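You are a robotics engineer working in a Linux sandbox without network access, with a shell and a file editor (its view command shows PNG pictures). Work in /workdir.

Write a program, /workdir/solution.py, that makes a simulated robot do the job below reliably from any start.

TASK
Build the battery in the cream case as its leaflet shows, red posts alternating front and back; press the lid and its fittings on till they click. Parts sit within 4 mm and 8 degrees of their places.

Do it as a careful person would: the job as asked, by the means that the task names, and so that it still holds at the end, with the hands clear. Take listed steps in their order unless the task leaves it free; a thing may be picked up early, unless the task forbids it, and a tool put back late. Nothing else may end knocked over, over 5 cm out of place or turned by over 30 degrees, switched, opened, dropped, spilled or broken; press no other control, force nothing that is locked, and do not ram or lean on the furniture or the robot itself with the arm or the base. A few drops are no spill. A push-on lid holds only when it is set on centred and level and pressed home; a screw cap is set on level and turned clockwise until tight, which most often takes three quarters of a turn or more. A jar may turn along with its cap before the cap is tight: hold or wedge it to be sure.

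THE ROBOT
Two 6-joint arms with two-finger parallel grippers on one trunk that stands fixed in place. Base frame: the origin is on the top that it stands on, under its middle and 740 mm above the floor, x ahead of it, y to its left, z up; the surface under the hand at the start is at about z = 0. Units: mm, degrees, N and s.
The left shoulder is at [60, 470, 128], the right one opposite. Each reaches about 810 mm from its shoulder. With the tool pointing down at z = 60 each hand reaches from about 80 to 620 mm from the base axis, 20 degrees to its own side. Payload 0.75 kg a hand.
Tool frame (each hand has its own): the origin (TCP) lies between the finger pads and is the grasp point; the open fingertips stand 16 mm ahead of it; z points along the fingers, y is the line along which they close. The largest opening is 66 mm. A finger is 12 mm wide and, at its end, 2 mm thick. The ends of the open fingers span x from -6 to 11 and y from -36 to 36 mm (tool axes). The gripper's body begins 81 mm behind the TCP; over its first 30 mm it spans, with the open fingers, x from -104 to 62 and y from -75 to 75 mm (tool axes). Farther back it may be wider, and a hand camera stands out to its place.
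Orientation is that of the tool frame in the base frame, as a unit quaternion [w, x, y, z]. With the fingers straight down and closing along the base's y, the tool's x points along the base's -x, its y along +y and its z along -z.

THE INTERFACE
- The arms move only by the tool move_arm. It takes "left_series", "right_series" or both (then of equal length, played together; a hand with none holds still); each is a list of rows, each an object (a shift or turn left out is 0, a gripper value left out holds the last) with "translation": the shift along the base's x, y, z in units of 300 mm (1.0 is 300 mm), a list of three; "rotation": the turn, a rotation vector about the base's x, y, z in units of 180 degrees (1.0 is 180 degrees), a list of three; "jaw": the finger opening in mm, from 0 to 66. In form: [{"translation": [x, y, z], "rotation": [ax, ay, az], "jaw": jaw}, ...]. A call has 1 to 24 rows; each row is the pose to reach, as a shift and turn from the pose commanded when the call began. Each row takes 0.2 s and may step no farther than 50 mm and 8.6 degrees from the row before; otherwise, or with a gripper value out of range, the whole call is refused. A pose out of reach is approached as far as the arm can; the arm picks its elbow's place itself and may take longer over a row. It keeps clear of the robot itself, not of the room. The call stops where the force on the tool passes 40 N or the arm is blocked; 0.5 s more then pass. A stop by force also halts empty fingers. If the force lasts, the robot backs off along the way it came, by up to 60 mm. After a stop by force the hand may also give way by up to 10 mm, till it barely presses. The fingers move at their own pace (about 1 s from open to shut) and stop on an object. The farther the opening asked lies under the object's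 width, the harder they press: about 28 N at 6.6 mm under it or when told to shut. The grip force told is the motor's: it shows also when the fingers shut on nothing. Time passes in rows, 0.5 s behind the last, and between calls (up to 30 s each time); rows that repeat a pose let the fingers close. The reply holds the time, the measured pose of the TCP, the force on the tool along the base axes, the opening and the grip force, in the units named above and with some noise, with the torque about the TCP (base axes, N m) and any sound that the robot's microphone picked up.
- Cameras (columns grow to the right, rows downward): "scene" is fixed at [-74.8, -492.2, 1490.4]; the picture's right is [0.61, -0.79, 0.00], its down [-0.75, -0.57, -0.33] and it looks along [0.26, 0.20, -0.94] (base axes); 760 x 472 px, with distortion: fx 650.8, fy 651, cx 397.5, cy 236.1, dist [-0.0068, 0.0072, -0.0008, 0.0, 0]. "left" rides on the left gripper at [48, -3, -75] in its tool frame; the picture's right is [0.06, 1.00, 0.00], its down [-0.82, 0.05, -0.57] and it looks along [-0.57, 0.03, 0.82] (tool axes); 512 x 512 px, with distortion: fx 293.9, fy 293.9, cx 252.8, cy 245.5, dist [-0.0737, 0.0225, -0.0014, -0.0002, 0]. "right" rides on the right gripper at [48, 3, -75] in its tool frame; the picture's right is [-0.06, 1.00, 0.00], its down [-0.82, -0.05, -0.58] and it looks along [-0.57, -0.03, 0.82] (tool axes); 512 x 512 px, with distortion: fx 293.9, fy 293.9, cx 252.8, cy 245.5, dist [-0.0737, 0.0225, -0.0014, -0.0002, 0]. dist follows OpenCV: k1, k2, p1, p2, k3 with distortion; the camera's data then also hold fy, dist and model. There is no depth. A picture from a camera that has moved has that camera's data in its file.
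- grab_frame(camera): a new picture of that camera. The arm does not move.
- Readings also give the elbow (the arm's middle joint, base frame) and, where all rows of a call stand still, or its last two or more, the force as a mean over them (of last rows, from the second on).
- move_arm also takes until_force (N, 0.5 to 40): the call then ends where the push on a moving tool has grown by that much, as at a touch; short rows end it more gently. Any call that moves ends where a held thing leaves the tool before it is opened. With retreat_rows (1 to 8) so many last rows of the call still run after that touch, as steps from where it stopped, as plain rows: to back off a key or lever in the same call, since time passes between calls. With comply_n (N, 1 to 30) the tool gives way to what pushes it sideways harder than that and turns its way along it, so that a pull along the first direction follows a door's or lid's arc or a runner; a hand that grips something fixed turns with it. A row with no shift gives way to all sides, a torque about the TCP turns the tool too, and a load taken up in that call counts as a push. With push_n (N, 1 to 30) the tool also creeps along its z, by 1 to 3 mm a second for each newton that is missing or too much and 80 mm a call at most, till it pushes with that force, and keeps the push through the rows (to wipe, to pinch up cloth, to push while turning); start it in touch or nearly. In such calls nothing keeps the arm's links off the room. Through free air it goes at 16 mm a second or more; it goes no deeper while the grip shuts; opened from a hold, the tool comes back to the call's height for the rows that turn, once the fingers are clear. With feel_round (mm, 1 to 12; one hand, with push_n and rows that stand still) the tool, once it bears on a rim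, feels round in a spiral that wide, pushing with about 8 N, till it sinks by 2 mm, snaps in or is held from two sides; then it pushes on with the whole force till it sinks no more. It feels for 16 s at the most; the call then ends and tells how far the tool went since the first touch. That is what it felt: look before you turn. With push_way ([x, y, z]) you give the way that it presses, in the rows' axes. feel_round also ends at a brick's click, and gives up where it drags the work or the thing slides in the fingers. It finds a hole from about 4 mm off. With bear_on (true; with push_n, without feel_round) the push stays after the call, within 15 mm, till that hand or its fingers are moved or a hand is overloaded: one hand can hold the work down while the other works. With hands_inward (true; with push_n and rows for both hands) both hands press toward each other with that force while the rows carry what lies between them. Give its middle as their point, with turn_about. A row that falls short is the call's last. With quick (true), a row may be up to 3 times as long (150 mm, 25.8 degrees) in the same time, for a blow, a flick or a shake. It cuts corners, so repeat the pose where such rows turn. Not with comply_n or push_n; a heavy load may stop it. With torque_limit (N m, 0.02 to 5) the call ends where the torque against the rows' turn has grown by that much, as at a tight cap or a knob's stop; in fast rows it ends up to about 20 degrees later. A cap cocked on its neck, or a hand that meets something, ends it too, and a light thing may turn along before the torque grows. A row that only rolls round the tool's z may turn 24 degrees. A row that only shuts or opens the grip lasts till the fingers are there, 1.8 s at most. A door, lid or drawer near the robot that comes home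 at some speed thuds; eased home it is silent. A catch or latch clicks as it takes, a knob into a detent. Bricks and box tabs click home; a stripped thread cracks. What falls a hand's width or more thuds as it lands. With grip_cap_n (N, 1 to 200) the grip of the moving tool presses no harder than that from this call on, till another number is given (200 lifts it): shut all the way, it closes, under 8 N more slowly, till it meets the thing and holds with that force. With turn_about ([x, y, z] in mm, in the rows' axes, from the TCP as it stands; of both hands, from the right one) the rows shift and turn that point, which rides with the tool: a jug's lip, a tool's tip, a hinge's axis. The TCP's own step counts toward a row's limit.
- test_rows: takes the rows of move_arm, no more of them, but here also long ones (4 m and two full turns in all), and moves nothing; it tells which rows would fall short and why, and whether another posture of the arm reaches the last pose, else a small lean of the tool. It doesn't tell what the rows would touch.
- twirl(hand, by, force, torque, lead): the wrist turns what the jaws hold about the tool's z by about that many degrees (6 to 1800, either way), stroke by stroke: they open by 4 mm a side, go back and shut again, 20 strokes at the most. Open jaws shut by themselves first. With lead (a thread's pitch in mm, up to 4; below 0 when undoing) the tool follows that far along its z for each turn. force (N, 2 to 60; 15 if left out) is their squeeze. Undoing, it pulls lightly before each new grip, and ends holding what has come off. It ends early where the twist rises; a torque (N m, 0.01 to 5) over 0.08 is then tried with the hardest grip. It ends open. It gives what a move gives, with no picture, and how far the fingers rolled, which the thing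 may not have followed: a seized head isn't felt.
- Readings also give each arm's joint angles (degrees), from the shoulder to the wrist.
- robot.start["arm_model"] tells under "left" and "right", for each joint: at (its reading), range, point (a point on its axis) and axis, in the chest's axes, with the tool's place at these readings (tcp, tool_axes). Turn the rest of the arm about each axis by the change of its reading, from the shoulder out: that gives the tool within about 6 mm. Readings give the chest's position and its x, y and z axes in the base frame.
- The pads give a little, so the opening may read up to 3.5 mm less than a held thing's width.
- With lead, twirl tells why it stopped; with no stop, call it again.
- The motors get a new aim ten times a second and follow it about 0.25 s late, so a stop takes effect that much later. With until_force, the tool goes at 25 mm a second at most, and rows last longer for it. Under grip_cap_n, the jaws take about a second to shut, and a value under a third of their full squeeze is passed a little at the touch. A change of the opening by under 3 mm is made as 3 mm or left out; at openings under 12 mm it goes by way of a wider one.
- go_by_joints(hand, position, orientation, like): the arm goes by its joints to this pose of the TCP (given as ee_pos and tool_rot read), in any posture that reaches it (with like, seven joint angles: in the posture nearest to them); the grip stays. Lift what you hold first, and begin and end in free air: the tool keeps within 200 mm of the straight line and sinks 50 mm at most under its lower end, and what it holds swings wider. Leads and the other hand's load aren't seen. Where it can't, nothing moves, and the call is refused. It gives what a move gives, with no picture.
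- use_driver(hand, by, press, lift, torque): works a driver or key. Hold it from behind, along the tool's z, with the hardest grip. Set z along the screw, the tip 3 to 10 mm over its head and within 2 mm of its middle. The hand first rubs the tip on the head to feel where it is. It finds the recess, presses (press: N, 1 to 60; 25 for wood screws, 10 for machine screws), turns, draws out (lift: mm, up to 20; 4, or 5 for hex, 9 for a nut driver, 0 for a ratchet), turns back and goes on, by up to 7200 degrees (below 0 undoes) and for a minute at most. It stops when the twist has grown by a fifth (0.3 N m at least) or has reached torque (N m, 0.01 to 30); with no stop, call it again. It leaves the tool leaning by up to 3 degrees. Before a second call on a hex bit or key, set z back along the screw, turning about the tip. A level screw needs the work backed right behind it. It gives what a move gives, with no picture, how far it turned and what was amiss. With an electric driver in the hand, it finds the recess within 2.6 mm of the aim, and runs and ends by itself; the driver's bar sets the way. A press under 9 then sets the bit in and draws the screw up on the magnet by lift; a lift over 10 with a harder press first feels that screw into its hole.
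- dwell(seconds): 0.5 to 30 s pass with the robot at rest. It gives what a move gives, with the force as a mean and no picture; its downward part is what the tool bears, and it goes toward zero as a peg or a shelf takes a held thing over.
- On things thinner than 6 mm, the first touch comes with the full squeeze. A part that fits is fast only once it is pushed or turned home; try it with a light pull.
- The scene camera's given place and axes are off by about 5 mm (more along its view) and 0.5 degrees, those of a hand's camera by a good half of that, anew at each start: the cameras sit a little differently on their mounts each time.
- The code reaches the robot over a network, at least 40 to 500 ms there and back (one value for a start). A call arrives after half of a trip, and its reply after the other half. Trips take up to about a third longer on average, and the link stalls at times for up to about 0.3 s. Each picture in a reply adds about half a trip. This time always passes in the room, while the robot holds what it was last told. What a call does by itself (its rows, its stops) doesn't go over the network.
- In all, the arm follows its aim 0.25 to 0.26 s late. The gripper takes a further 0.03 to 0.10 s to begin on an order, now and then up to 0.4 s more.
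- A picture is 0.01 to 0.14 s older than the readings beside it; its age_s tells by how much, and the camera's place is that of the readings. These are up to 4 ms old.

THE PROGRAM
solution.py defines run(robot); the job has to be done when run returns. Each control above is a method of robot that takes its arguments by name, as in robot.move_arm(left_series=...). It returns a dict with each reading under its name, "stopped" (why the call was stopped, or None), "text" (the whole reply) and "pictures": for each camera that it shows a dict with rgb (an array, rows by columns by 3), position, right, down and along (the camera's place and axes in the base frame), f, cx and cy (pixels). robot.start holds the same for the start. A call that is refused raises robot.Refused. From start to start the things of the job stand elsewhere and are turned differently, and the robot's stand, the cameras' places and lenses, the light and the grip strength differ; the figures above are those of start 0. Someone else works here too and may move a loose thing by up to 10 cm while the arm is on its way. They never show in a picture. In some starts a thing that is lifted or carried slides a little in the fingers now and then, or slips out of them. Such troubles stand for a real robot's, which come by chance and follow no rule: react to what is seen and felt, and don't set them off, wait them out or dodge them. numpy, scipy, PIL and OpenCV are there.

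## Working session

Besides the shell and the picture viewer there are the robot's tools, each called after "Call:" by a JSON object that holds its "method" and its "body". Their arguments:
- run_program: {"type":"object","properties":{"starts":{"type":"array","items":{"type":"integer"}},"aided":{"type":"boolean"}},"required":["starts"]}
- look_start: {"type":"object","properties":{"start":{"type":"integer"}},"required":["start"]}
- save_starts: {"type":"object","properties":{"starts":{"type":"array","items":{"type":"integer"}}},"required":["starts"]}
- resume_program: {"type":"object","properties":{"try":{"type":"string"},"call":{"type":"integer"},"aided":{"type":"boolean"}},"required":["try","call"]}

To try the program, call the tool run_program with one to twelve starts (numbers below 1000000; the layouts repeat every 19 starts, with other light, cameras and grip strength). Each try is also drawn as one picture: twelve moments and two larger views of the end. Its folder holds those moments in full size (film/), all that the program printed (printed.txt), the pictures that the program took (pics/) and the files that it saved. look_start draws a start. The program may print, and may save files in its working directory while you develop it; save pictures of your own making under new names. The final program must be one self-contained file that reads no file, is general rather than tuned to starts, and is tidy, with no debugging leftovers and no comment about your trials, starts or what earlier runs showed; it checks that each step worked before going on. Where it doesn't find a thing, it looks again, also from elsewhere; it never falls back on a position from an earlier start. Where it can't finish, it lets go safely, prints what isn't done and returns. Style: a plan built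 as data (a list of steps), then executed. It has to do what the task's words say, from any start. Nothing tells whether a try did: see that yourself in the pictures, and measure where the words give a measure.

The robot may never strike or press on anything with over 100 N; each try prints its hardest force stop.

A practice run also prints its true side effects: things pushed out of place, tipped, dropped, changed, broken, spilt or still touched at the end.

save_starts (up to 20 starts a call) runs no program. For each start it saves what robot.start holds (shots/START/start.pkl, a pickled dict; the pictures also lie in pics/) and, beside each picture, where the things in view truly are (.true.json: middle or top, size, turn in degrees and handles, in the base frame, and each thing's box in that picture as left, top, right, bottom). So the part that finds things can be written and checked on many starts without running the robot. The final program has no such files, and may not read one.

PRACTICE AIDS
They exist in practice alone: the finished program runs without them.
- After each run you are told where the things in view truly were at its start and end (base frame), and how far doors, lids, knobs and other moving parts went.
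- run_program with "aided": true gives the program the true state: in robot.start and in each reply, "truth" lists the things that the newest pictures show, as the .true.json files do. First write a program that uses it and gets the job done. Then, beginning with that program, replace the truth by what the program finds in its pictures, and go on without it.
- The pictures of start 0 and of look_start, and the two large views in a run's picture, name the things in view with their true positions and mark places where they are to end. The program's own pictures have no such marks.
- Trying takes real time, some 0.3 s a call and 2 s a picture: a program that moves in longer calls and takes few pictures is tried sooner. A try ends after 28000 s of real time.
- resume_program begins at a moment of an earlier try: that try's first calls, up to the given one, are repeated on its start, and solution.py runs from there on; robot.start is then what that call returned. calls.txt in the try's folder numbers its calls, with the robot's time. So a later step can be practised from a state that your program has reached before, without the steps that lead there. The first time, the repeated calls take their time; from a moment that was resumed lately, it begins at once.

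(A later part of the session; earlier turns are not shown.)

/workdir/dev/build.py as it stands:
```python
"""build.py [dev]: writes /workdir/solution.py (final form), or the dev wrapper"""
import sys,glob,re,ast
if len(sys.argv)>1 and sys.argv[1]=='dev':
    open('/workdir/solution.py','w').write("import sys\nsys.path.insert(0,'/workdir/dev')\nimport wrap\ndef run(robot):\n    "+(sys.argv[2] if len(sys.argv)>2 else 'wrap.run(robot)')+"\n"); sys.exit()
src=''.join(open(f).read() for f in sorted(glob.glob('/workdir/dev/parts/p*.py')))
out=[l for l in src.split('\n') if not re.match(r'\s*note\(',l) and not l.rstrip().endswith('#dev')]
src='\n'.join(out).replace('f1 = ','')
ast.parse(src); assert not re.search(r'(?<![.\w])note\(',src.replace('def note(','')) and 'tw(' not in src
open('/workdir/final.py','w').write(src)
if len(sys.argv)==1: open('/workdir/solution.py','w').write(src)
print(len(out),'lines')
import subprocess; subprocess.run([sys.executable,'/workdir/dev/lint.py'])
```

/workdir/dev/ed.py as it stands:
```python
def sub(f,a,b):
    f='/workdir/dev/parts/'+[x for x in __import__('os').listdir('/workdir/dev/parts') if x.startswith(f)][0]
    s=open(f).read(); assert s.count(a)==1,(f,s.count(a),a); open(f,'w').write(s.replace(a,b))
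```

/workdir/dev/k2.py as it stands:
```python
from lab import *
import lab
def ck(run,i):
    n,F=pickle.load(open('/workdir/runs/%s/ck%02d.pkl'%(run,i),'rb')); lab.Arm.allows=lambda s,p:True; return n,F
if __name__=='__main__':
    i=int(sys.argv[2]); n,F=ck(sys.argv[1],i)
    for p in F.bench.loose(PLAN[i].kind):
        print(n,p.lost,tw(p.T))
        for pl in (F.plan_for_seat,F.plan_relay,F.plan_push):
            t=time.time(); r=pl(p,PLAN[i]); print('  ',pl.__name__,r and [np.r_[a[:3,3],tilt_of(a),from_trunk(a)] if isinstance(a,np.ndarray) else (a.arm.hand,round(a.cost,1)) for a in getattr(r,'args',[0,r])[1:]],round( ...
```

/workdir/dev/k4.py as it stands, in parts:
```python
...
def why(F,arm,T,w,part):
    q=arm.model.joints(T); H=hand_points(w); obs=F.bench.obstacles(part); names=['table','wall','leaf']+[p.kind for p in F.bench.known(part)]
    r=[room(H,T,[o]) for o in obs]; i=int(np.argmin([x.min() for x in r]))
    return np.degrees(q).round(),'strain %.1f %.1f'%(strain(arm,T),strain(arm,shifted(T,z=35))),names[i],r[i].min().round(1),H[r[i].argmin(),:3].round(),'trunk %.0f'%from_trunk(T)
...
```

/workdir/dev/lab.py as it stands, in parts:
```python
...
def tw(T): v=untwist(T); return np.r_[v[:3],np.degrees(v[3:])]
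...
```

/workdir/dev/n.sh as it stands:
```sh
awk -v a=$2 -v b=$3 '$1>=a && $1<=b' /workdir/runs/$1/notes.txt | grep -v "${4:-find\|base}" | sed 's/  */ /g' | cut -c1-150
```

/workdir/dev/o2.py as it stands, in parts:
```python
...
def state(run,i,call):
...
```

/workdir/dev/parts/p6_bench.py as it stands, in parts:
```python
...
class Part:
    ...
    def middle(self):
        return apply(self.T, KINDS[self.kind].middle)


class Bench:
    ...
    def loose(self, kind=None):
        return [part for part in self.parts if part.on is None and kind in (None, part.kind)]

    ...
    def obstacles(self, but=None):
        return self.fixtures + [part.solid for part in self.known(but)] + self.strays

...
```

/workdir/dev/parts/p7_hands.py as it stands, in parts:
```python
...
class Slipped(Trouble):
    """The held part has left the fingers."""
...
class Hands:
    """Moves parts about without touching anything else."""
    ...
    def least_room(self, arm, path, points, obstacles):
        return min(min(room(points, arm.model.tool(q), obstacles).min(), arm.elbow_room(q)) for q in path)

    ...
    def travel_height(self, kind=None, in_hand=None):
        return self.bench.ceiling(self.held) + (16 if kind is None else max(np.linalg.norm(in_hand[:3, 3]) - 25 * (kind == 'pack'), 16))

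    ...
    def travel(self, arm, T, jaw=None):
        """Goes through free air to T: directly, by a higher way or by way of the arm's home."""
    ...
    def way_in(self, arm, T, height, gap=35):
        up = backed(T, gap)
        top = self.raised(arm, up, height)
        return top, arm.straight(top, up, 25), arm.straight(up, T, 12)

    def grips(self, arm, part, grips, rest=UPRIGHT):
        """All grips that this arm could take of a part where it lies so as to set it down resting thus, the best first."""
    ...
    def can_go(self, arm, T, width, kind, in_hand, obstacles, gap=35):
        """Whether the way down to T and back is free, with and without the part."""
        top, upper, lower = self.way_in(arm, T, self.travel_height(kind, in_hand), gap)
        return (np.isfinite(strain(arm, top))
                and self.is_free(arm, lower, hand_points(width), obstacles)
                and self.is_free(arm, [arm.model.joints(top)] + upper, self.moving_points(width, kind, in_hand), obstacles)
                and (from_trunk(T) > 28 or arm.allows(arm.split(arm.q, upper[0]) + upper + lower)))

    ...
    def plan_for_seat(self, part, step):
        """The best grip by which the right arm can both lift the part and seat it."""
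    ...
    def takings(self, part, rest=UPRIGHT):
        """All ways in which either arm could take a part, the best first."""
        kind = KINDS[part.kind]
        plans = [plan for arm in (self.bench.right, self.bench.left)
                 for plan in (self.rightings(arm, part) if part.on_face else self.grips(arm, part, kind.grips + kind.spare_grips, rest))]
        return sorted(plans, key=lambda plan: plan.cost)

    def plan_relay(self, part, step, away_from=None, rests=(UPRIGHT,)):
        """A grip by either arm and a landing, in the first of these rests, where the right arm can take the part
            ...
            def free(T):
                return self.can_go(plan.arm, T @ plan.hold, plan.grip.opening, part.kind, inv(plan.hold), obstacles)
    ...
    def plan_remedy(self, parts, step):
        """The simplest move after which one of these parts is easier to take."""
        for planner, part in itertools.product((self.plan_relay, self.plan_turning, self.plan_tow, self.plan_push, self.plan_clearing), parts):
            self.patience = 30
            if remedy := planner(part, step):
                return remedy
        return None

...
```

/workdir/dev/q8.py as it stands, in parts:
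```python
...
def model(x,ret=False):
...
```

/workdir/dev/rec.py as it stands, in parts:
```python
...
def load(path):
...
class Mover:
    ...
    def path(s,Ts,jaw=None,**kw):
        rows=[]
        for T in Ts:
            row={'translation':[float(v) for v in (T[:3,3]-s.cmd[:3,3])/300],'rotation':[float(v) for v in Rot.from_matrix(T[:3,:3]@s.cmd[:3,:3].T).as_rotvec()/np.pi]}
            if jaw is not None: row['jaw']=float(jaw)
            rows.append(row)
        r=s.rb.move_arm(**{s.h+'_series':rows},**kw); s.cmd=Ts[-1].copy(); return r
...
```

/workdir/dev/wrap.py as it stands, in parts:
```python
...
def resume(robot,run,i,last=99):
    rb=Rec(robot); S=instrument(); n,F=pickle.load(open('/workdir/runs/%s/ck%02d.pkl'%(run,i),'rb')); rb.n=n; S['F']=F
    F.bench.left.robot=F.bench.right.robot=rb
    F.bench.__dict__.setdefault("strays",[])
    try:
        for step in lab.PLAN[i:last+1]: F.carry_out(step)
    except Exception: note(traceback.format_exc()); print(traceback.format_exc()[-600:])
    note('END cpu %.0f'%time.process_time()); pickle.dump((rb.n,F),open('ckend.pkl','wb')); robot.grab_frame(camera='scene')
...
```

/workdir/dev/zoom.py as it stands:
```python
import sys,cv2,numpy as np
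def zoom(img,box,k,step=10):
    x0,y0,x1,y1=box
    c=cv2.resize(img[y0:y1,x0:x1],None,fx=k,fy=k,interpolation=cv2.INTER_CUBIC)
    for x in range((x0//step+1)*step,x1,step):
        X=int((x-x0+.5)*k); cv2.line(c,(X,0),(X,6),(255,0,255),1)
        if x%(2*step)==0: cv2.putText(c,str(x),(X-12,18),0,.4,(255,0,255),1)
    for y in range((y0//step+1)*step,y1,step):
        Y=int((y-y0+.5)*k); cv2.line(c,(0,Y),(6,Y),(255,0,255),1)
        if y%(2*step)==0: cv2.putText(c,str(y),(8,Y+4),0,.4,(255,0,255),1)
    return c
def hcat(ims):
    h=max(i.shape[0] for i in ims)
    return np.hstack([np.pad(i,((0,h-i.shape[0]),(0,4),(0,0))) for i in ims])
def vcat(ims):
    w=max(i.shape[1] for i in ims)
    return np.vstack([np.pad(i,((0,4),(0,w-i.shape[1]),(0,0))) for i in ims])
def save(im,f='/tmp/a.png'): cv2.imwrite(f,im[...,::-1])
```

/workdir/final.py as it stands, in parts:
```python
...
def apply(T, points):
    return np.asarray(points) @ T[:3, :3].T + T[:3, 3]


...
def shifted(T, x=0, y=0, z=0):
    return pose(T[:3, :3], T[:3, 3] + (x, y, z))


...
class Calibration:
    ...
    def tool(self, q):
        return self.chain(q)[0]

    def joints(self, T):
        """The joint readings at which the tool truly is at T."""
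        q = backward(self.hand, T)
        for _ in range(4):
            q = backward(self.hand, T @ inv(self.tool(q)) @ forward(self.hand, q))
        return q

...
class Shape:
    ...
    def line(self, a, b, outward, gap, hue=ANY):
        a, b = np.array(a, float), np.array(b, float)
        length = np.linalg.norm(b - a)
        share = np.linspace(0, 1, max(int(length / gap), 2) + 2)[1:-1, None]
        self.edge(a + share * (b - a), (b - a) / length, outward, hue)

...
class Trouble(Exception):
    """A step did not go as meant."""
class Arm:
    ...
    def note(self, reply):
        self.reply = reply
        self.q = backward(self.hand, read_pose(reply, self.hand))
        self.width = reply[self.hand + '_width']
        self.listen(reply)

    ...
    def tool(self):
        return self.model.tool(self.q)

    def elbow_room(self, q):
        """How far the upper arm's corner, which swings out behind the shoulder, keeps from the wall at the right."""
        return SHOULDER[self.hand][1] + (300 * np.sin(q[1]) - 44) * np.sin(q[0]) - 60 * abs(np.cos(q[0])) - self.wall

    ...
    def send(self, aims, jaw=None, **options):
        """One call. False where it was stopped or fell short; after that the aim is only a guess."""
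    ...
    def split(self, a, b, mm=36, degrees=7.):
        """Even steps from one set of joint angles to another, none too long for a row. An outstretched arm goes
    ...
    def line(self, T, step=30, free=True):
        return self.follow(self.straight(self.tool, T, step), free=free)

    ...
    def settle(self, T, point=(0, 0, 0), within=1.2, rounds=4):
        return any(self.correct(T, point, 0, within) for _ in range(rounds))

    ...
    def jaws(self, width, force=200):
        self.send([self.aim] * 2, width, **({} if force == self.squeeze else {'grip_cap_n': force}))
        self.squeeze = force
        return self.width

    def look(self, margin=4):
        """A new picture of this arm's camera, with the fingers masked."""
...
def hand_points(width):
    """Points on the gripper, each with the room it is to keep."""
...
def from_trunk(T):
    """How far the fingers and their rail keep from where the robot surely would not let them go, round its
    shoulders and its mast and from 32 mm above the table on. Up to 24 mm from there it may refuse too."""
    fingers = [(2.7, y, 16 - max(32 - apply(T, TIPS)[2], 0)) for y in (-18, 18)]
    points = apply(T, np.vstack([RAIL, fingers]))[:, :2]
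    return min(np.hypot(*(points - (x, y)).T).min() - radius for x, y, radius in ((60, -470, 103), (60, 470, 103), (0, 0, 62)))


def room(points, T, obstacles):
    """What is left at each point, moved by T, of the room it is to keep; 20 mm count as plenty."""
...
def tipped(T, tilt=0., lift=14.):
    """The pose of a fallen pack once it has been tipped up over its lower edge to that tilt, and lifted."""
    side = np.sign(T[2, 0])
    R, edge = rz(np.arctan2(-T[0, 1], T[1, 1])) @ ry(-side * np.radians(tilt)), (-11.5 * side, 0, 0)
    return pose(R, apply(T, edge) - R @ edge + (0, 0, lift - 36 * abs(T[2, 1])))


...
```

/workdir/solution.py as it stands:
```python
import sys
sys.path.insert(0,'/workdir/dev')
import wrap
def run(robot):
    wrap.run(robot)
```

View /workdir/runs/051_start131/film.png

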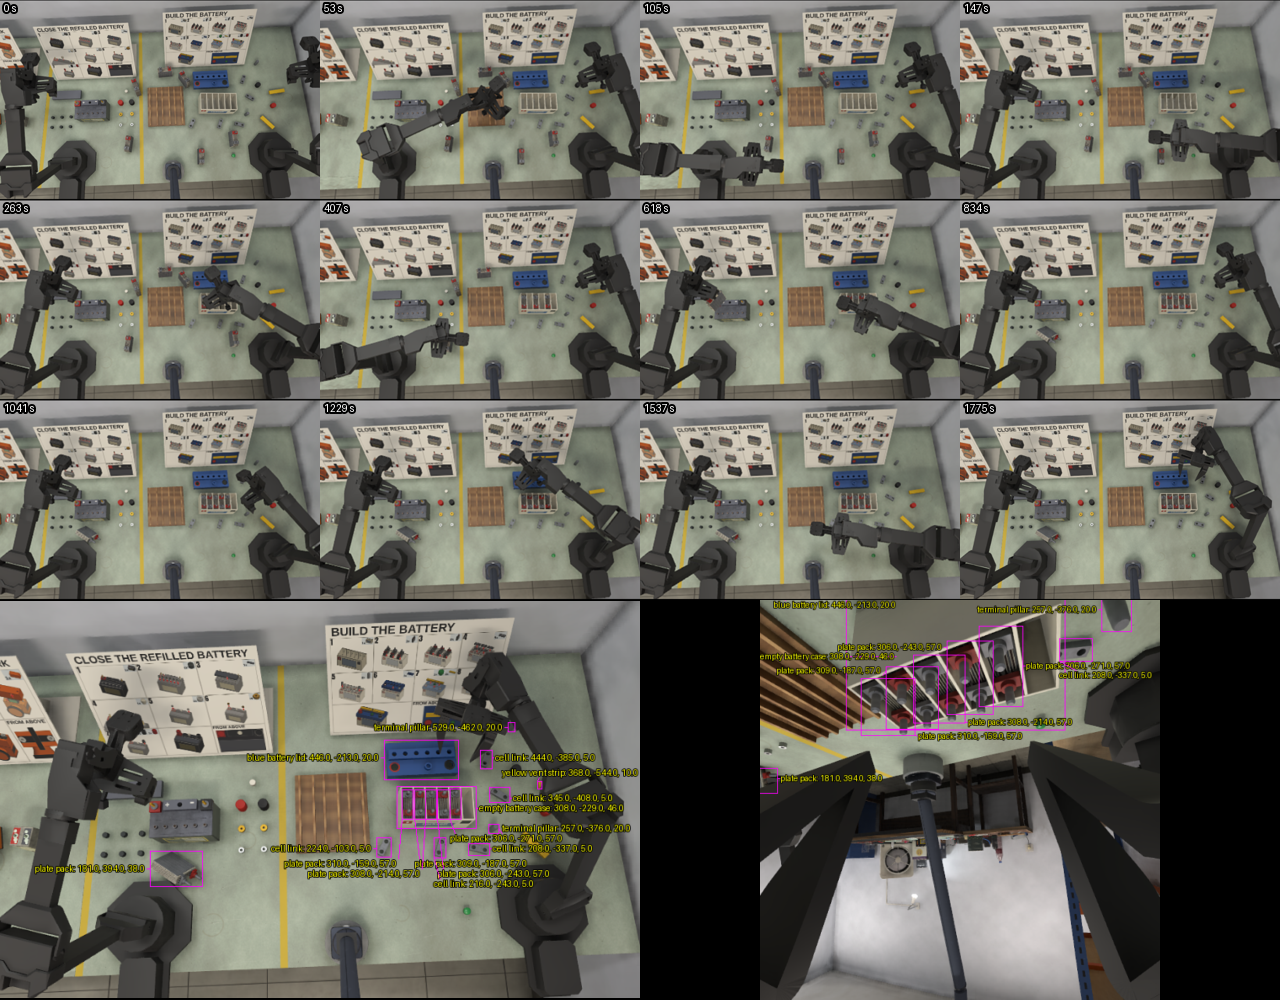

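```bash
cd /workdir/dev; ./n.sh 051_start131 405 460 | head -40; python3 - <<'E'
from lab import *
L=load('/workdir/runs/051_start131/log.pkl')
for i in range(428,462):
    n,k,r=L[i]
    if 'left_width' in r: print(i,n,r['time'],np.round(r['left_ee_pos']),r['left_width'],r['left_wrist_force'],r.get('heard'),(r['stopped'] or '')[:50],[s for s in k if 'series' in s or s in('hand','camera')])
E
python3 show.py 051_start131 424 430 433 436 441 443
```

```text
 406 563 see 0.66 [ 0.91 -0.49 3.78 -0.69 -0.08 0.41]
 407 565 sunk 4.9 [-1.5, -1.7, -4.2]
 409 567 lowered 0.77 [-0.43 0.44 -0.12 -0.25 -0.06 0.02] [0.4, 2.8, 8.4] None
 413 573 inspect 0.43 42 0.69 [ 0.24 0.31 -0.38 -0.21 0.14 -0.57]
 415 575 inspect 0.55 158 0.75 [-0.43 0.62 0.51 -0.2 -0.09 -0.15]
 417 578 inspect 0.53 166 0.75 [-0.32 0.22 -0.2 -0.11 -0.16 -0.46]
 417 578 STEP 5 pack in cell 6 cpu 41
 417 578 relay pack [480.69 24.06 -0.2 0.15 -0.1 3.6 ] left 23 150 [168. -40. 0. 0. 0. 0.]
 421 586 confirm pack 0.64 160 0.64 160 [-0.23 0.05 0.25 -0.13 0.19 -0.14]
 423 588 confirm pack 0.62 278 0.65 118 [0.04 0.03 0.35 0.04 0.17 0.17]
 432 598 confirm pack 0.64 129 0.65 129 [ 0.75 0.17 0.26 -0.07 -0.28 -0.01]
 435 602 held 0.50 -> 0.64 [ 0.03 -0.14 0.27 -0.11 -0.22 -0.07]
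 435 602 landing False [168. -40. 0. 0. 0. 0.]
 437 605 landing False [168. -40. 0. 0. 0. 0.]
 438 608 TROUBLE pack in cell 6 something is in the way of the pack
 439 610 TROUBLE pack in cell 6 the pack slipped out of the fingers
 440 611 anchor jump [-1.71 -0.5 0.8 0.14 -0.33 0.12] 610.9
 452 626 relay pack [474.45 254.66 7.47 49.4 2.86 166.94] left 58 160 [152. -56. 0. 0. 0. 60.]
 457 651 confirm pack 0.37 175 0.38 175 [-4.37 -6.16 -0.07 4.72 1.87 -0.01]
 457 651 TROUBLE pack in cell 6 the pack is not where it was
428 move_arm 594.5 [482.  30.  63.] 45.0 [-5.0, 4.5, 1.1] None  ['left_series']
429 move_arm 595.7 [483.  29.  64.] 45.0 [0.2, -0.1, -2.8] None  ['left_series']
430 move_arm 596.6 [484.  29.  64.] 45.0 [9.6, -8.1, -2.0] None  ['left_series']
431 move_arm 597.6 [484.  29.  64.] 45.0 [4.5, -4.4, -4.3] None  ['left_series']
433 move_arm 599.5 [484.  29.  64.] 22.9 [8.1, -7.0, 0.1] None  ['left_series']
434 move_arm 601.9 [453.  63. 209.] 22.9 [2.9, -3.2, -8.6] None  ['left_series']
436 move_arm 604.9 [167. -37. 205.] 22.9 [3.1, -13.4, -2.5] None  ['left_series']
438 move_arm 607.9 [173. -38. 108.] 7.4 [-1.1, 3.2, -1.6] None stopped in row 5 (left hand): the held thing left  ['left_series']
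439 move_arm 609.9 [174. -40. 218.] 7.4 [1.4, -3.4, -9.8] None  ['left_series']
440 go_by_joints 610.9 [175. -39. 216.] 7.4 [4.0, -9.6, -2.6] None  ['hand']
441 move_arm 615.5 [303. 402. 297.] 7.4 [6.2, -1.7, -1.2] None  ['left_series']
442 move_arm 617.6 [303. 402. 297.] 7.4 [7.9, -2.5, -0.7] None  ['right_series']
444 move_arm 619.4 [303. 402. 297.] 7.4 [7.0, -2.9, -0.9] None  ['right_series']
446 move_arm 621.1 [303. 402. 297.] 7.4 [6.8, -2.0, -1.3] None  ['right_series']
448 move_arm 622.9 [303. 402. 297.] 7.4 [7.5, -2.2, -0.5] None  ['right_series']
450 move_arm 625.6 [303. 402. 297.] 7.4 [7.1, -2.4, -1.0] None  ['right_series']
453 move_arm 644.5 [303. 402. 297.] 7.4 [6.8, -2.2, -0.9] None  ['right_series']
454 move_arm 649.5 [489. 299. 206.] 66.0 [-0.7, 0.2, 3.4] None  ['left_series']
455 move_arm 651.3 [514. 254. 181.] 66.0 [-2.1, 1.8, 2.0] None  ['left_series']
458 move_arm 657.1 [374. 353. 208.] 66.0 [6.8, -3.3, 0.3] None  ['left_series']
459 move_arm 658.9 [333. 363. 225.] 66.0 [5.5, -2.9, 0.8] None  ['left_series']
461 move_arm 660.6 [409. 331. 224.] 66.0 [-5.8, 3.2, -3.0] None  ['left_series']
```

View /tmp/a.png

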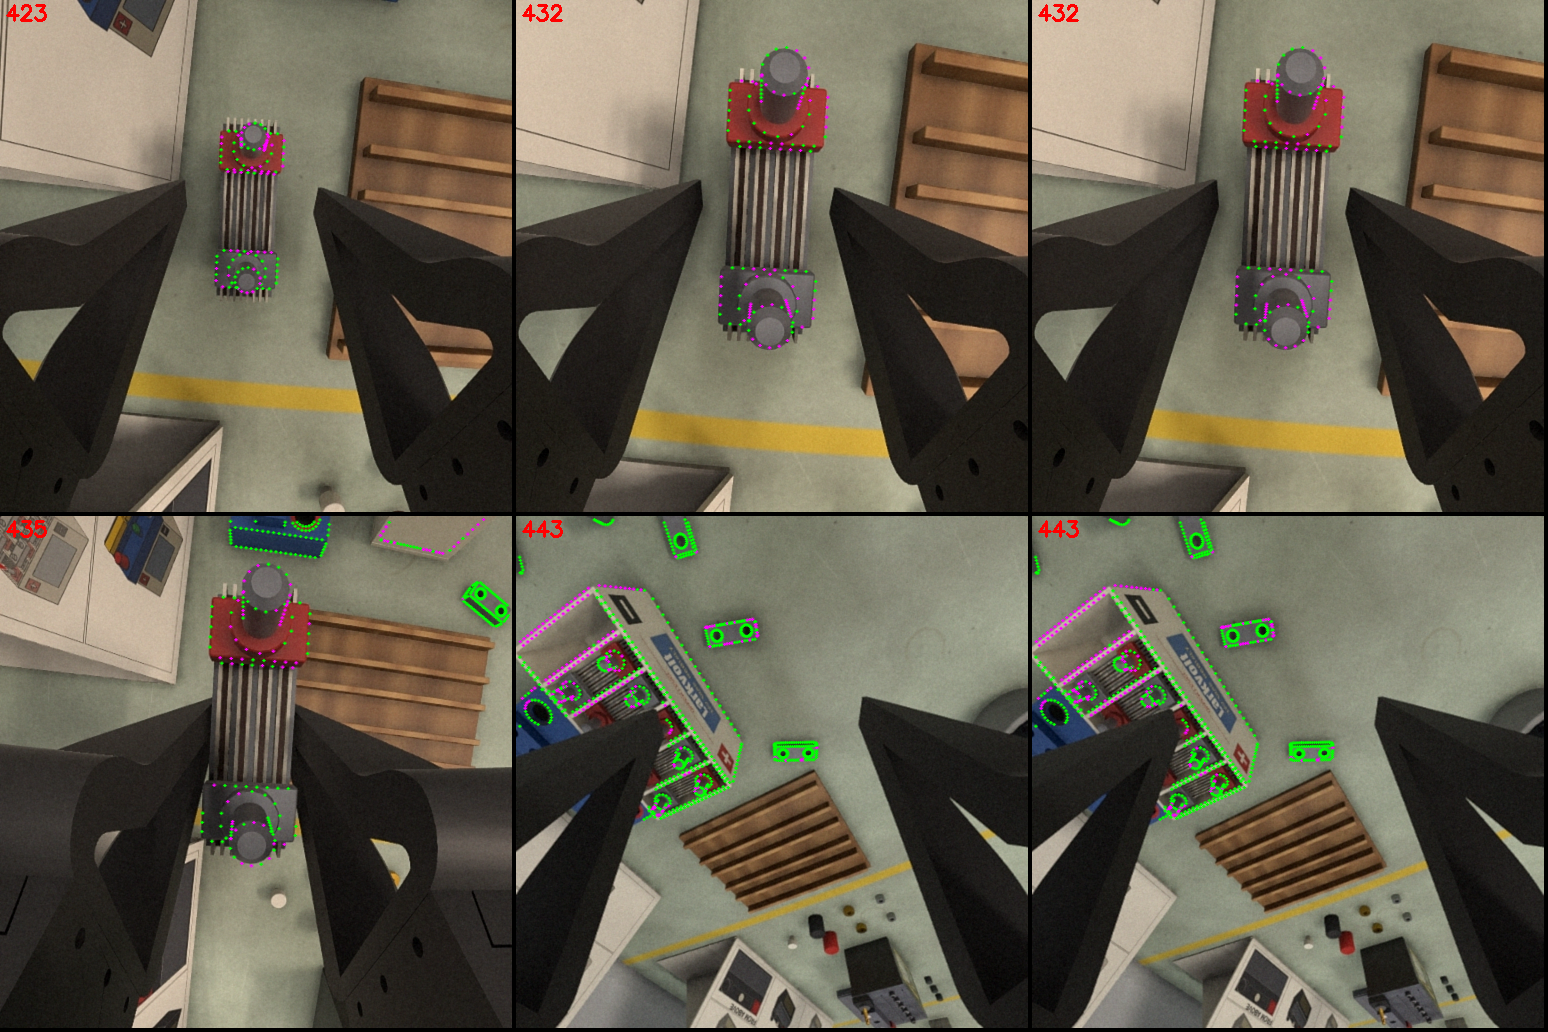

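```bash
cd /workdir/dev; python3 - <<'E'
from ed import sub
sub('p6a',"x, y = np.meshgrid(np.arange(x0, x1, cell), np.arange(y0, y1, cell))","x, y = np.meshgrid(np.arange(x0, x1 - .01, cell), np.arange(y0, y1 - .01, cell))")
sub('p7',"""        part, arm = self.held, self.plan.arm
        if 'left the tool' in arm.reply['text']:
            arm.send([arm.aim] * 6, 0)
        if arm.width < .6 * self.plan.grip.width:
            part.T, part.lost, self.held, arm.load = arm.tool @ self.in_hand, True, None, 0.
            raise Slipped('the %s slipped out of the fingers' % part.kind)
""","""        \"\"\"Checks by the fingers' opening that the part is still held. One that they have caught again by a
        thinner spot is taken to hang from its top.\"\"\"
        part, arm = self.held, self.plan.arm
        if 'left the tool' in arm.reply['text'] or 3 < arm.width < .6 * self.held_width:
            arm.send([arm.aim] * 6, 0)
        if arm.width < .6 * self.held_width:
            part.T = arm.tool @ self.in_hand
            if arm.width > 3:
                fall = apply(part.T, KINDS[part.kind].points)[:, 2].max() - apply(arm.tool, PADS)[2] - 5
                self.in_hand, self.held_width = inv(arm.tool) @ shifted(part.T, z=-max(fall, 0)), arm.width
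                raise Trouble('the %s has slid in the fingers' % part.kind)
            part.lost, self.held, arm.load = True, None, 0.
            raise Slipped('the %s slipped out of the fingers' % part.kind)
""")
sub('p7',"self.held_score, self.patience = 0., 0","self.held_width = self.held_score = self.patience = 0")
sub('p7',"self.held, self.plan, self.origin = part, plan, part.T","self.held, self.held_width, self.plan, self.origin = part, grip.width, plan, part.T")
E
python3 - <<'E'
from lab import *
import glob
for d in sorted(glob.glob('/workdir/runs/05[1]_*')+glob.glob('/workdir/runs/04[589]_*')):
    L=load(d+'/log.pkl')
    for i,(n,k,r) in enumerate(L):
        if 'left the tool' in (r.get('stopped') or ''):
            h='left' if 'left_series' in k else 'right'
            print(d[-12:],i,[L[j][2].get(h+'_width') for j in range(i-1,i+3)],end='; ')
E
echo; ./n.sh 051_start135 770 800 | cut -c1-130; ./n.sh 051_start136 420 1030 | grep -v "see\|held\|inspect"| cut -c1-130
```

```text
045_start103 262 [57.8, 0.0, 0.0, 0.0]; 045_start103 680 [14.2, 0.0, 0.0, 0.0]; 045_start104 215 [22.9, 0.0, 0.0, 0.0]; 045_start108 383 [16.0, 0.0, 0.0, 0.0]; 045_start108 527 [45.0, 0.0, 0.0, 0.0]; 048_start122 506 [15.8, 0.0, 0.0, 0.0]; 048_start130 226 [57.6, 0.0, 0.0, 0.0]; 048_start137 681 [14.4, 0.0, 0.0, 0.0]; 049_start122 394 [57.6, 0.0, 0.0, 0.0]; 049_start122 654 [14.4, 0.0, 0.0, 0.0]; 049_start130 370 [57.6, 0.0, 0.0, 0.0]; 049_start130 664 [14.4, 0.0, 0.0, 0.0]; 049_start137 229 [57.6, 0.0, 0.0, 0.0]; 049_start137 307 [50.0, 0.0, 0.0, 0.0]; 049_start137 355 [57.6, 0.0, 0.0, 0.0]; 049_start137 712 [None, 7.6, 7.6, 7.6]; 049_start137 788 [None, 0.0, 0.0, 0.0]; 051_start131 132 [57.8, 0.0, 0.0, 0.0]; 051_start131 273 [22.9, 0.0, 0.0, 0.0]; 051_start131 438 [None, 7.4, 7.4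, 7.4]; 051_start136 287 [57.6, 0.0, 0.0, 0.0]; 051_start136 1220 [16.0, 0.0, 0.0, 0.0]; 051_start136 1372 [14.4, 0.0, 0.0, 0.0]; 
 771 926 press 12 [0.9, 1.2, 3.6] [ 0.23 -0.11 6.03 0.62 0.26 0.01] 1
 772 927 press 19 [-1.3, -3.5, 16.9] [-0.17 -0.68 2.82 0.36 0.06 0. ] 2
 776 931 inspect 0.78 38 0.00 [-0.64 0.02 0.04 0.03 -0.09 -0. ]
 776 931 STEP 15 vent strip at the + end cpu 52
 777 931 direct [ 98.54 -305.63 -0.21 -0.06 0.18 145.59] 2.4 150
 777 931 travel -4.6912597123109165 width: 65.9
 777 931 TROUBLE vent strip at the + end no free way for the right arm
 777 931 direct [ 305.72 -224.69 -0.29 0.05 0.01 8.6 ] 2.5 150
 782 936 confirm strip 0.82 70 0.83 70 [ 0.39 0.9 -0.86 0.03 -0.04 -0.18]
 787 939 confirm strip 0.6 92 0.6 92 [-0.21 -0.13 0.2 -0.02 0.14 -0.14]
 790 943 held 0.30 -> 0.68 [-2.59 0.4 0.1 0.18 -0.91 0.26]
 792 945 held 0.27 -> 0.72 [0.44 0.09 1.7 0.07 0.03 0.13]
 794 946 see 0.68 [-0.93 -0.08 9.34 0.06 0.23 -0.15]
 796 950 see 0.68 [ 0.38 -1.62 2.88 -0.1 0.18 0.09]
 798 953 see 0.68 [-0.48 0.18 6.14 0.8 0.76 0.17]
 799 954 sunk 1.3 [-3.9, -4.1, 8.4]
 800 955 sunk 1.8 [-5.2, -8.0, 11.3]
 420 538 confirm pack 0.61 161 0.62 161 [-0.57 -0.46 0.3 -0.27 0.11 0.47]
 432 554 sunk 5.1 [-1.3, 0.2, -1.5]
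 434 556 lowered 0.71 [ 0.62 -0.54 -0.44 0.06 -0.07 -0.26] [0.9, 0.7, 2.8] None
 442 566 STEP 5 pack in cell 6 cpu 84
 500 566 tow [197.6 -39.93 13.32 73.83 66.73 -70.7 ] right 8 88 158 [196.42 -33.25 13.5 97. 46.04 -97. ]
 503 585 confirm pack 0.48 108 0.47 107 [-7.87 -1.24 0.78 0.76 2.99 0.16]
 505 587 confirm pack 0.45 211 0.5 106 [ 2.82 0.97 -0.11 0.22 0.6 -0.26]
 511 592 confirm pack 0.53 187 0.59 81 [-0.87 -0.61 0.28 -0.34 0.3 0.32]
 517 600 confirm pack 0.54 140 0.53 139 [-1.06 1.84 1.65 1.03 -1.42 0.23]
 577 600 tow [197.37 -37.41 13.91 96.48 44.08 -98.89] right 58 105 167 [197.86 -71.83 13.5 97.95 45.01 -97.95]
 580 613 confirm pack 0.59 169 0.59 169 [ 1.61 0.47 -0.06 0.28 0.05 0.83]
 582 615 confirm pack 0.58 338 0.61 169 [ 0.35 -0.18 -0.88 -0.07 1.31 -0.47]
 589 620 confirm pack 0.61 339 0.65 170 [-0.22 -0.1 -0.09 -0.17 0.1 -0.36]
 595 627 confirm pack 0.57 169 0.58 169 [ 0.17 -2.41 0.31 -1.91 -1.25 -0. ]
 620 627 tow [194.96 -69.8 12.86 95.06 46.01 -97.52] right 58 90 179 [195.44 -34.2 13.5 96.46 46.62 -96.46]
 623 636 confirm pack 0.51 167 0.5 167 [-0.5 0.09 0.37 0.01 -1.12 0.76]
 625 637 confirm pack 0.52 333 0.6 168 [ 1.6 -0.39 -1.02 -0.16 2. -0.55]
 631 642 confirm pack 0.55 334 0.62 166 [-0.66 -0.34 -0.28 -0.13 0.48 -0. ]
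 637 649 confirm pack 0.53 165 0.53 165 [-1.65 0.53 0.51 0.15 -1.01 -0.39]
 696 649 tow [196.76 -38.23 13.64 95.53 45.32 -98.37] right 58 105 167 [197.25 -72.64 13.5 97.12 45.91 -97.12]
 701 671 confirm pack 0.64 129 0.62 129 [ 3.63 -0.51 -0.76 -0.9 -2.65 -0.14]
 703 673 confirm pack 0.54 226 0.43 93 [ 1.12 -0.23 -0.3 -0.16 -0.32 -0.07]
 708 677 confirm pack 0.61 197 0.57 107 [-1.7 0.12 -0.27 0.54 3.06 -0.53]
 714 685 confirm pack 0.59 113 0.59 113 [ 1.12 -0.78 0.81 -1.65 0.13 1. ]
 734 685 tow [194.92 -68.79 12.33 96.18 46.67 -95.15] right 58 90 179 [195.38 -33.2 13.5 95.83 47.28 -95.83]
 737 693 confirm pack 0.58 90 0.59 90 [-0.85 0.27 -0.15 -0.06 -0.3 1.31]
 739 694 confirm pack 0.54 202 0.55 113 [ 0.83 -1.9 -0.02 -0.06 -0.1 -0.53]
 746 700 confirm pack 0.58 211 0.68 98 [ 0.62 -0.2 -0.21 -0.08 -0.28 -0.67]
 752 708 confirm pack 0.51 113 0.51 112 [-7.8 0.3 -0.27 -0.54 2.8 2.26]
 818 708 tow [196.1 -36.56 20.07 98.54 46.26 -92.33] right 58 105 162 [196.67 -0.98 13.5 95.8 47.32 -95.8 ]
 821 720 confirm pack 0.63 109 0.63 109 [ 7.29 1.01 0.85 0.56 -1.78 -0.87]
 823 722 confirm pack 0.52 202 0.42 93 [ 0.3 -0.06 0.04 -0.04 -1.16 -0.11]
 827 725 confirm pack 0.56 194 0.62 105 [-1.35 -0.92 0.24 0.57 1.07 -0.63]
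 833 733 confirm pack 0.44 125 0.44 124 [ 2.32 -5.46 1.51 -6.18 -4.43 -4.13]
 833 733 TROUBLE pack in cell 6 no pack can be gripped where it lies
 973 832 tow [197.71 -8.16 12.78 95.95 49.32 -97.29] right 58 105 165 [198.16 -42.56 13.5 96.02 47.09 -96.02]
 976 874 confirm pack 0.57 169 0.57 169 [-0.18 -0.82 1.15 0.05 -1.61 2.03]
 978 876 confirm pack 0.59 337 0.65 168 [ 0.96 0.08 -0.74 0.06 1.29 0.5 ]
 986 882 confirm pack 0.67 339 0.66 171 [-0.13 -0.17 -0.05 -0.04 0.06 -0.23]
 992 889 confirm pack 0.57 169 0.57 169 [ 0.61 -2.5 0.44 -1.96 -1.39 0.84]
 996 889 tow [195.35 -40.23 13.17 93.51 47.36 -95.11] right 8 88 177 [ 198.01 -126.21 13.5 -118.88 16.38 118.88]
 999 895 confirm pack 0.58 155 0.58 158 [-0.51 -2.29 0.64 -1.28 -1.18 -1.1 ]
1001 897 confirm pack 0.53 273 0.57 119 [ 1.23 0.84 -0.48 0.96 0.37 0.74]
1008 902 confirm pack 0.43 223 0.24 102 [-0.31 0.54 0.45 0.41 0.14 -0.29]
1008 902 TROUBLE pack in cell 6 the pack is not where it was
```

```bash
cd /workdir/dev; grep -n "def plan_relay" -A 24 parts/p7*.py; python3 show.py 051_start136 517 595 992; cat > o6.py <<'E'
from o2 import *
for call in (520,598):
    F,P,step=state('051_start136',5,call)
    p=P[0]; print(tw(p.T).round(), p.middle.round())
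    T=F.takings(p); print([(t.arm.hand,round(t.cost,1),from_trunk(p.T@t.first).round()) for t in T])
    F.patience=30; print(F.plan_relay(p,step))
L=load('/workdir/runs/051_start136/log.pkl')
import collections
print(collections.Counter(r['text'][-150:] for n,k,r in L[517:577] if n=='test_rows').most_common(5))
E
python3 o6.py
```

```text
258:    def plan_relay(self, part, step, away_from=None, rests=(UPRIGHT,)):
259-        """A grip by either arm and a landing, in the first of these rests, where the right arm can take the part
260-        through the others, and for a step to its seat. Each grip that is followed up costs patience."""
261-        kind, origin, obstacles, (rest, *later) = KINDS[part.kind], part.T, self.bench.obstacles(part), rests
262-        grips, go_on = (kind.spare_grips, functools.partial(self.plan_relay, rests=later)) if later else (kind.grips, self.plan_for_seat)
263-        for plan in self.takings(part, rest)[:30]:
264-            def free(T):
265-                return self.can_go(plan.arm, T @ plan.hold, plan.grip.opening, part.kind, inv(plan.hold), obstacles)
266-            options = []
267-            if self.patience > 0 and free(tipped(origin) if plan.rights else origin):
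268-                self.patience -= 1
269-                for cost, part.T in self.landings(plan.arm, part, inv(plan.hold), plan.grip.opening + 2, rest)[:60]:
270-                    cost += 0 if away_from is None else 1e3 / np.linalg.norm(part.middle - away_from.middle)
271-                    options += [(cost + after.cost, part.T) for after in self.grips(self.bench.right, part, grips, *later[:1])[:1]]
272-            for _, part.T in sorted(options, key=lambda item: item[0])[:8]:
273-                if free(part.T) and (step is None or go_on(part, step)):
274-                    landing, part.T = part.T, origin
275-                    return functools.partial(self.relay, part, plan, landing)
276-            part.T = origin
277-        return None
278-
279-    def plan_turning(self, part, step):
280-        """A relay of a small fallen part to a place and a rest from which it can be stood up; if need be, it is
281-        first moved as it lies."""
282-        kind, origin = KINDS[part.kind], part.T
[197. -37.  14.  96.  44. -99.] [164. -76.  15.]
[('right', np.float64(1.2), np.float64(37.0)), ('right', np.float64(1.3), np.float64(37.0)), ('right', np.float64(1.5), np.float64(37.0)), ('right', np.float64(1.6), np.float64(37.0)), ('right', np.float64(1.8), np.float64(37.0)), ('right', np.float64(2.1), np.float64(37.0)), ('right', np.float64(2.1), np.float64(37.0)), ('right', np.float64(2.2), np.float64(37.0)), ('right', np.float64(4.3), np.float64(37.0)), ('right', np.float64(4.8), np.float64(37.0))]
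None
[195. -70.  13.  95.  46. -98.] [ 163. -110.   14.]
[('right', np.float64(1.3), np.float64(62.0)), ('right', np.float64(1.4), np.float64(63.0)), ('right', np.float64(1.5), np.float64(62.0)), ('right', np.float64(1.7), np.float64(62.0)), ('right', np.float64(2.0), np.float64(63.0)), ('right', np.float64(2.1), np.float64(63.0)), ('right', np.float64(2.3), np.float64(62.0)), ('right', np.float64(2.8), np.float64(63.0)), ('right', np.float64(3.0), np.float64(62.0)), ('right', np.float64(3.7), np.float64(63.0))]
None
[('every row is in reach', 33), ('m and 1.0 degrees; no clear posture reaches the last pose from here; it does with the tool turned by [-10.0, -11.0, -1.0] degrees about the base axes)', 5), (' mm and 2.0 degrees; no clear posture reaches the last pose from here; it does with the tool turned by [-15.0, 0.0, -1.0] degrees about the base axes)', 5), ('m and 2.0 degrees; no clear posture reaches the last pose from here; it does with the tool turned by [-10.0, -11.0, -1.0] degrees about the base axes)', 5), ('m and 3.0 degrees; no clear posture reaches the last pose from here; it does with the tool turned by [-10.0, -11.0, -1.0] degrees about the base axes)', 5)]
```

View /tmp/a.png

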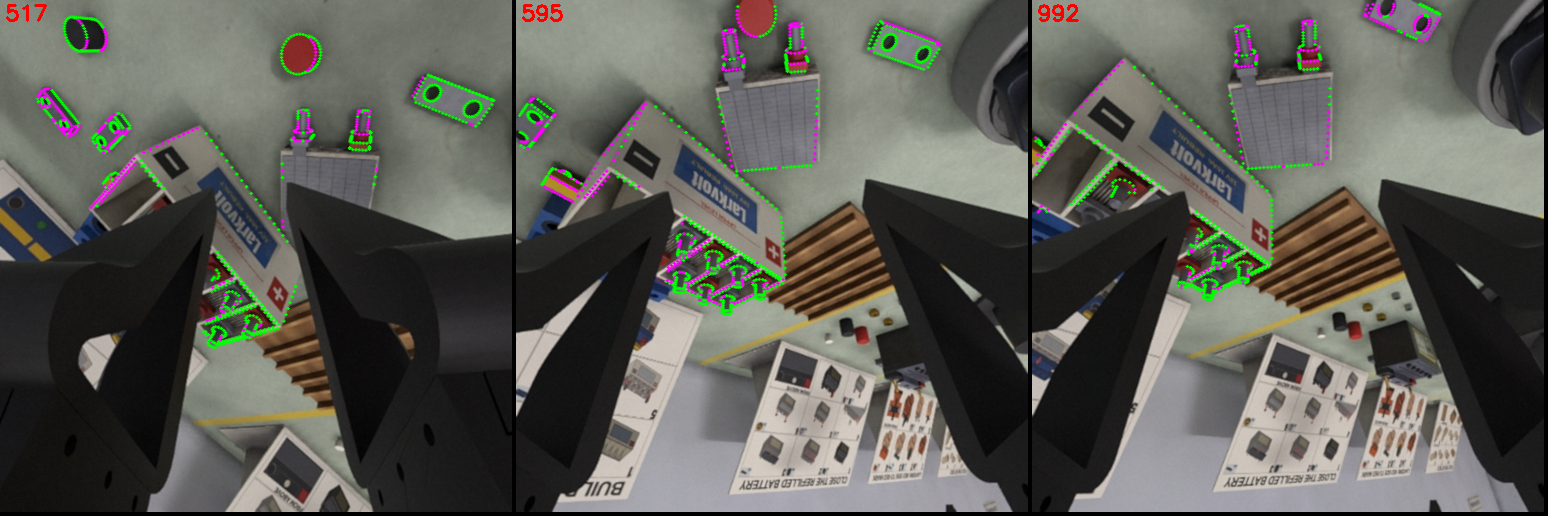

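```bash
cd /workdir/dev; python3 - <<'E'
from ed import sub
sub('p7',"""            if (np.isfinite(plan.cost) and self.can_go(arm, T, 66, None, None, obstacles)
""","""            if (np.isfinite(plan.cost) and self.can_go(arm, T, 66, None, None, obstacles)
                    and self.can_go(arm, upright @ plan.hold, 66, 'pack', inv(plan.hold), obstacles)
""")
sub('p7',"if self.patience > 0 and free(tipped(origin) if plan.rights else origin):","if self.patience > 0 and (plan.rights or free(origin)):")
sub('p7',"""                    options.append((cost + after[0] + len(poses) / 4, plan, poses))
""","""                    cramped = -room(KINDS['pack'].body(14), poses[-1], others[1:]).min().clip(None, 0)
                    options.append((cost + after[0] + (len(poses) + cramped) / 4, plan, poses))
""")
sub('p7',"np.c_[KINDS['pack'].points, np.full(len(KINDS['pack'].points), 4)]","KINDS['pack'].body(4)")
sub('p7',"        body = np.c_[KINDS[step.kind].points, np.full(len(KINDS[step.kind].points), 1.5)]\n","        body = KINDS[step.kind].body(1.5)\n")
sub('p5',"""    def lowest(self, T):""","""    def body(self, margin):
        \"\"\"Points on the part, each with the room it is to keep.\"\"\"
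        return np.c_[self.points, np.full(len(self.points), margin)]

    def lowest(self, T):""")
E
cat > o6.py <<'E'
from o2 import *
for call in (450,520,598):
    F,P,step=state('051_start136',5,call)
    p=P[0]; t=time.time(); r=F.plan_remedy(P,step); print(p.middle.round(),r.func.__name__,time.time()-t)
    if r.func.__name__=='tow':
        p.T=r.args[2][-1]; r=F.plan_remedy(P,step); print('  ',p.middle.round(),r.func.__name__)
n,F=ck('051_start135',15); arm=F.bench.right
p=min(F.bench.loose('strip'),key=lambda p:p.T[0,3]); pl=F.plan_for_seat(p,PLAN[15]); top=F.way_in(arm,p.T@pl.first,F.travel_height())[0]
print(np.degrees(arm.q).round(),arm.tool[:3,3].round(),np.degrees(arm.model.joints(top)).round(),top[:3,3].round(),arm.wall)
for q in arm.split(arm.q,arm.model.joints(top)): print(why(F,arm,arm.model.tool(q),66,None),round(arm.elbow_room(q)))
E
python3 o6.py
```

```text
[194. -91.  12.] tow 11.336897373199463
   [159. -90.  13.] relay
[164. -76.  15.] tow 10.067218780517578
   [164. -41.  14.] relay
[ 163. -110.   14.] tow 5.5059494972229
   [164. -74.  14.] relay
[ 72.  17.  60. -15.  98.  68.] [248. -51. 270.] [100. -10. 116. -22.  97. -45.] [  91. -236.  181.] -584.0
(array([ 73.,  16.,  62., -15.,  98.,  63.]), 'strain 0.5 2.2', 'table', np.float64(20.0), array([ -3., -33.,  16.]), 'trunk 123') 135
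(array([ 75.,  15.,  65., -16.,  98.,  57.]), 'strain 0.3 1.6', 'table', np.float64(20.0), array([ -3., -33.,  16.]), 'trunk 105') 130
(array([ 76.,  14.,  67., -16.,  98.,  52.]), 'strain 0.1 1.1', 'table', np.float64(20.0), array([ -3., -33.,  16.]), 'trunk 87') 125
(array([ 77.,  12.,  70., -16.,  98.,  47.]), 'strain 0.0 0.7', 'table', np.float64(20.0), array([ -3., -33.,  16.]), 'trunk 70') 121
(array([ 78.,  11.,  73., -17.,  98.,  42.]), 'strain 0.0 0.4', 'table', np.float64(20.0), array([ -3., -33.,  16.]), 'trunk 55') 116
(array([ 80.,  10.,  75., -17.,  98.,  37.]), 'strain 0.0 0.2', 'table', np.float64(20.0), array([ -3., -33.,  16.]), 'trunk 43') 111
(array([ 81.,   9.,  78., -17.,  98.,  32.]), 'strain 0.0 0.1', 'table', np.float64(20.0), array([ -3., -33.,  16.]), 'trunk 35') 106
(array([ 82.,   7.,  80., -18.,  98.,  27.]), 'strain 0.0 0.0', 'table', np.float64(20.0), array([ -3., -33.,  16.]), 'trunk 32') 101
(array([ 84.,   6.,  83., -18.,  98.,  21.]), 'strain 0.0 0.0', 'table', np.float64(20.0), array([ -3., -33.,  16.]), 'trunk 29') 96
(array([ 85.,   5.,  85., -18.,  98.,  16.]), 'strain 0.0 0.0', 'table', np.float64(20.0), array([ -3., -33.,  16.]), 'trunk 25') 91
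(array([ 86.,   4.,  88., -19.,  98.,  11.]), 'strain 0.0 0.0', 'table', np.float64(18.6), array([ -40.,   30., -215.]), 'trunk 26') 85
(array([ 87.,   2.,  90., -19.,  98.,   6.]), 'strain 0.0 0.0', 'table', np.float64(12.8), array([ -40.,   30., -215.]), 'trunk 33') 80
(array([ 89.,   1.,  93., -19.,  97.,   1.]), 'strain 0.0 0.0', 'table', np.float64(11.3), array([ -40.,   30., -215.]), 'trunk 45') 75
(array([ 90.,  -0.,  95., -20.,  97.,  -4.]), 'strain 0.0 0.0', 'table', np.float64(-3.5), array([-112.,   25., -140.]), 'trunk 59') 70
(array([ 91.,  -1.,  98., -20.,  97.,  -9.]), 'strain 0.0 0.0', 'table', np.float64(-14.8), array([-112.,   25., -140.]), 'trunk 75') 62
(array([ 93.,  -3., 101., -20.,  97., -14.]), 'strain 0.0 0.0', 'table', np.float64(-14.4), array([-112.,   25., -140.]), 'trunk 87') 54
(array([ 94.,  -4., 103., -21.,  97., -20.]), 'strain 0.0 0.0', 'table', np.float64(-6.2), array([-112.,    8., -140.]), 'trunk 96') 46
(array([ 95.,  -5., 106., -21.,  97., -25.]), 'strain 0.0 0.0', 'table', np.float64(-2.2), array([-112.,  -25., -140.]), 'trunk 100') 39
(array([ 96.,  -6., 108., -21.,  97., -30.]), 'strain 0.0 0.0', 'table', np.float64(6.0), array([-112.,  -25., -140.]), 'trunk 100') 31
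(array([ 98.,  -8., 111., -22.,  97., -35.]), 'strain 0.0 0.0', 'table', np.float64(20.0), array([ -3., -33.,  16.]), 'trunk 98') 23
(array([ 99.,  -9., 113., -22.,  97., -40.]), 'strain 0.0 0.0', 'table', np.float64(20.0), array([ -3., -33.,  16.]), 'trunk 95') 16
(array([100., -10., 116., -22.,  97., -45.]), 'strain 0.0 inf', 'table', np.float64(20.0), array([ -3., -33.,  16.]), 'trunk 82') 9
```

```bash
cd /workdir/dev; cat > o8.py <<'E'
from o2 import *
import glob
runs={}
for d in sorted(glob.glob('/workdir/runs/0[45][0-9]_*')):
    r=d.split('/')[-1]
    if int(r[:3]) in (42,45,48,49,51) and os.path.exists(d+'/ck18.pkl'): runs[int(r.split('start')[1])%19]=r
res=[]
def follow(self,path,jaw=None,free=True): self.last=path; return True
lab.Arm.follow=follow; lab.note=lambda *a:None
rng=np.random.default_rng(0)
for lay,r in sorted(runs.items()):
    _,F=ck(r,6); B=F.bench; arm=B.right; B.right.wall=apply(B.fixtures[1][1], [(-100, 0, 0), (60, 0, 0)])[:, 1].max(); B.left.wall=-575
    B.left.q=B.left.model.joints(HOME['left'])
    starts=[ck(r,i)[1].bench.right.q for i in (6,9,12,15)]
    for p in B.loose():
        if p is B.case or p.lost or p.T[0,3]>170: continue
        for pl in F.grips(arm,p,KINDS[p.kind].grips)[:12:4]:
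            if not F.can_go(arm,p.T@pl.hold,pl.grip.opening,p.kind,inv(pl.hold),B.obstacles(p)): continue
            top=F.way_in(arm,p.T@pl.hold,F.travel_height())[0]
            for q in starts:
                arm.q=q
                try: F.travel(arm,top,pl.grip.opening); res.append(F.least_room(arm,arm.last,hand_points(66),B.obstacles()))
                except Trouble: res.append(-9); print(lay,p.kind,p.T[:2,3].round(),end='; ')
res=np.array(res); print(len(res),(res<-4).sum(),(res<0).sum(),(res<3).sum())
E
python3 o8.py; python3 - <<'E'
from ed import sub
sub('p7',"""        for stops in ([], high, middle, [high[0], *middle, high[1]], by_home, [high[0], *by_home, high[1]]):
""","""        rolled = [np.r_[high[0][:5], goal[5]]], [np.r_[high[1][:5], arm.q[5]]]
        for stops in ([], high, middle, by_home, *([high[0], *way, high[1]] for way in (middle, by_home, *rolled))):
""")
sub('p7',"directly, by a higher way or by way of the arm's home.","directly, by a higher way, by way of the arm's home, or rolling the wrist first or last.")
E
python3 o8.py
```

```text
Traceback (most recent call last):
  File "/workdir/dev/o8.py", line 9, in <module>
    lab.Arm.follow=follow; lab.note=lambda *a:None
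    ^^^
NameError: name 'lab' is not defined
Traceback (most recent call last):
  File "/workdir/dev/o8.py", line 9, in <module>
    lab.Arm.follow=follow; lab.note=lambda *a:None
    ^^^
NameError: name 'lab' is not defined
```

```bash
cd /workdir/dev; sed -i 's/^import glob/import glob,lab/' o8.py; python3 o8.py; cp parts/p7*.py /tmp/p7.keep; sed -i 's/(middle, by_home, \*rolled)/(middle, by_home)/' parts/p7*.py; python3 o8.py; cp /tmp/p7.keep $(ls parts/p7*.py); grep -c rolled parts/p7*.py
```

```text
1 strip [  16. -281.]; 6 link [  52. -188.]; 6 link [  52. -188.]; 312 3 6 11
1 pillar [  51. -197.]; 1 pillar [  51. -197.]; 1 strip [  16. -281.]; 1 strip [  16. -281.]; 1 strip [  16. -281.]; 2 strip [  99. -306.]; 2 strip [  99. -306.]; 6 link [  52. -188.]; 6 link [  52. -188.]; 6 link [  52. -188.]; 6 link [  52. -188.]; 312 11 19 24
2
```

```bash
cd /workdir/dev; python3 - <<'E'
from ed import sub
sub('p7',"rolled = [np.r_[high[0][:5], goal[5]]], [np.r_[high[1][:5], arm.q[5]]]","rolled = [np.r_[high[0][:5], goal[5]]], [np.r_[high[1][:5], arm.q[5]]], [np.r_[3 * home[0], high[1][1:]]]")
E
python3 o8.py; cat >> wrap.py <<'E'
def bypost(robot,run,i):
    """regrips a pack by one post on purpose, to practise setting it down so"""
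    rise=lab.Hands.rise; S={'on':True}
    def rise2(self,arm,straight=35):
        if S['on'] and self.held:
            S['on']=False; arm.jaws(45); d=lab.apply(self.held.T,(0,22,96))-lab.apply(arm.tool,lab.PADS); T=lab.shifted(arm.tool,*d)
            arm.line(lab.shifted(arm.tool,z=d[2])); arm.line(T); arm.settle(T,lab.PADS); arm.jaws(0); arm.line(lab.shifted(T,-20,20,50)); note('BYPOST',arm.width); arm.look()
        return rise(self,arm,straight)
    lab.Hands.rise=rise2; resume(robot,run,i,i)
E
python3 build.py dev "wrap.bypost(robot,'051_start131',5)"
```

```text
312 0 0 1
```

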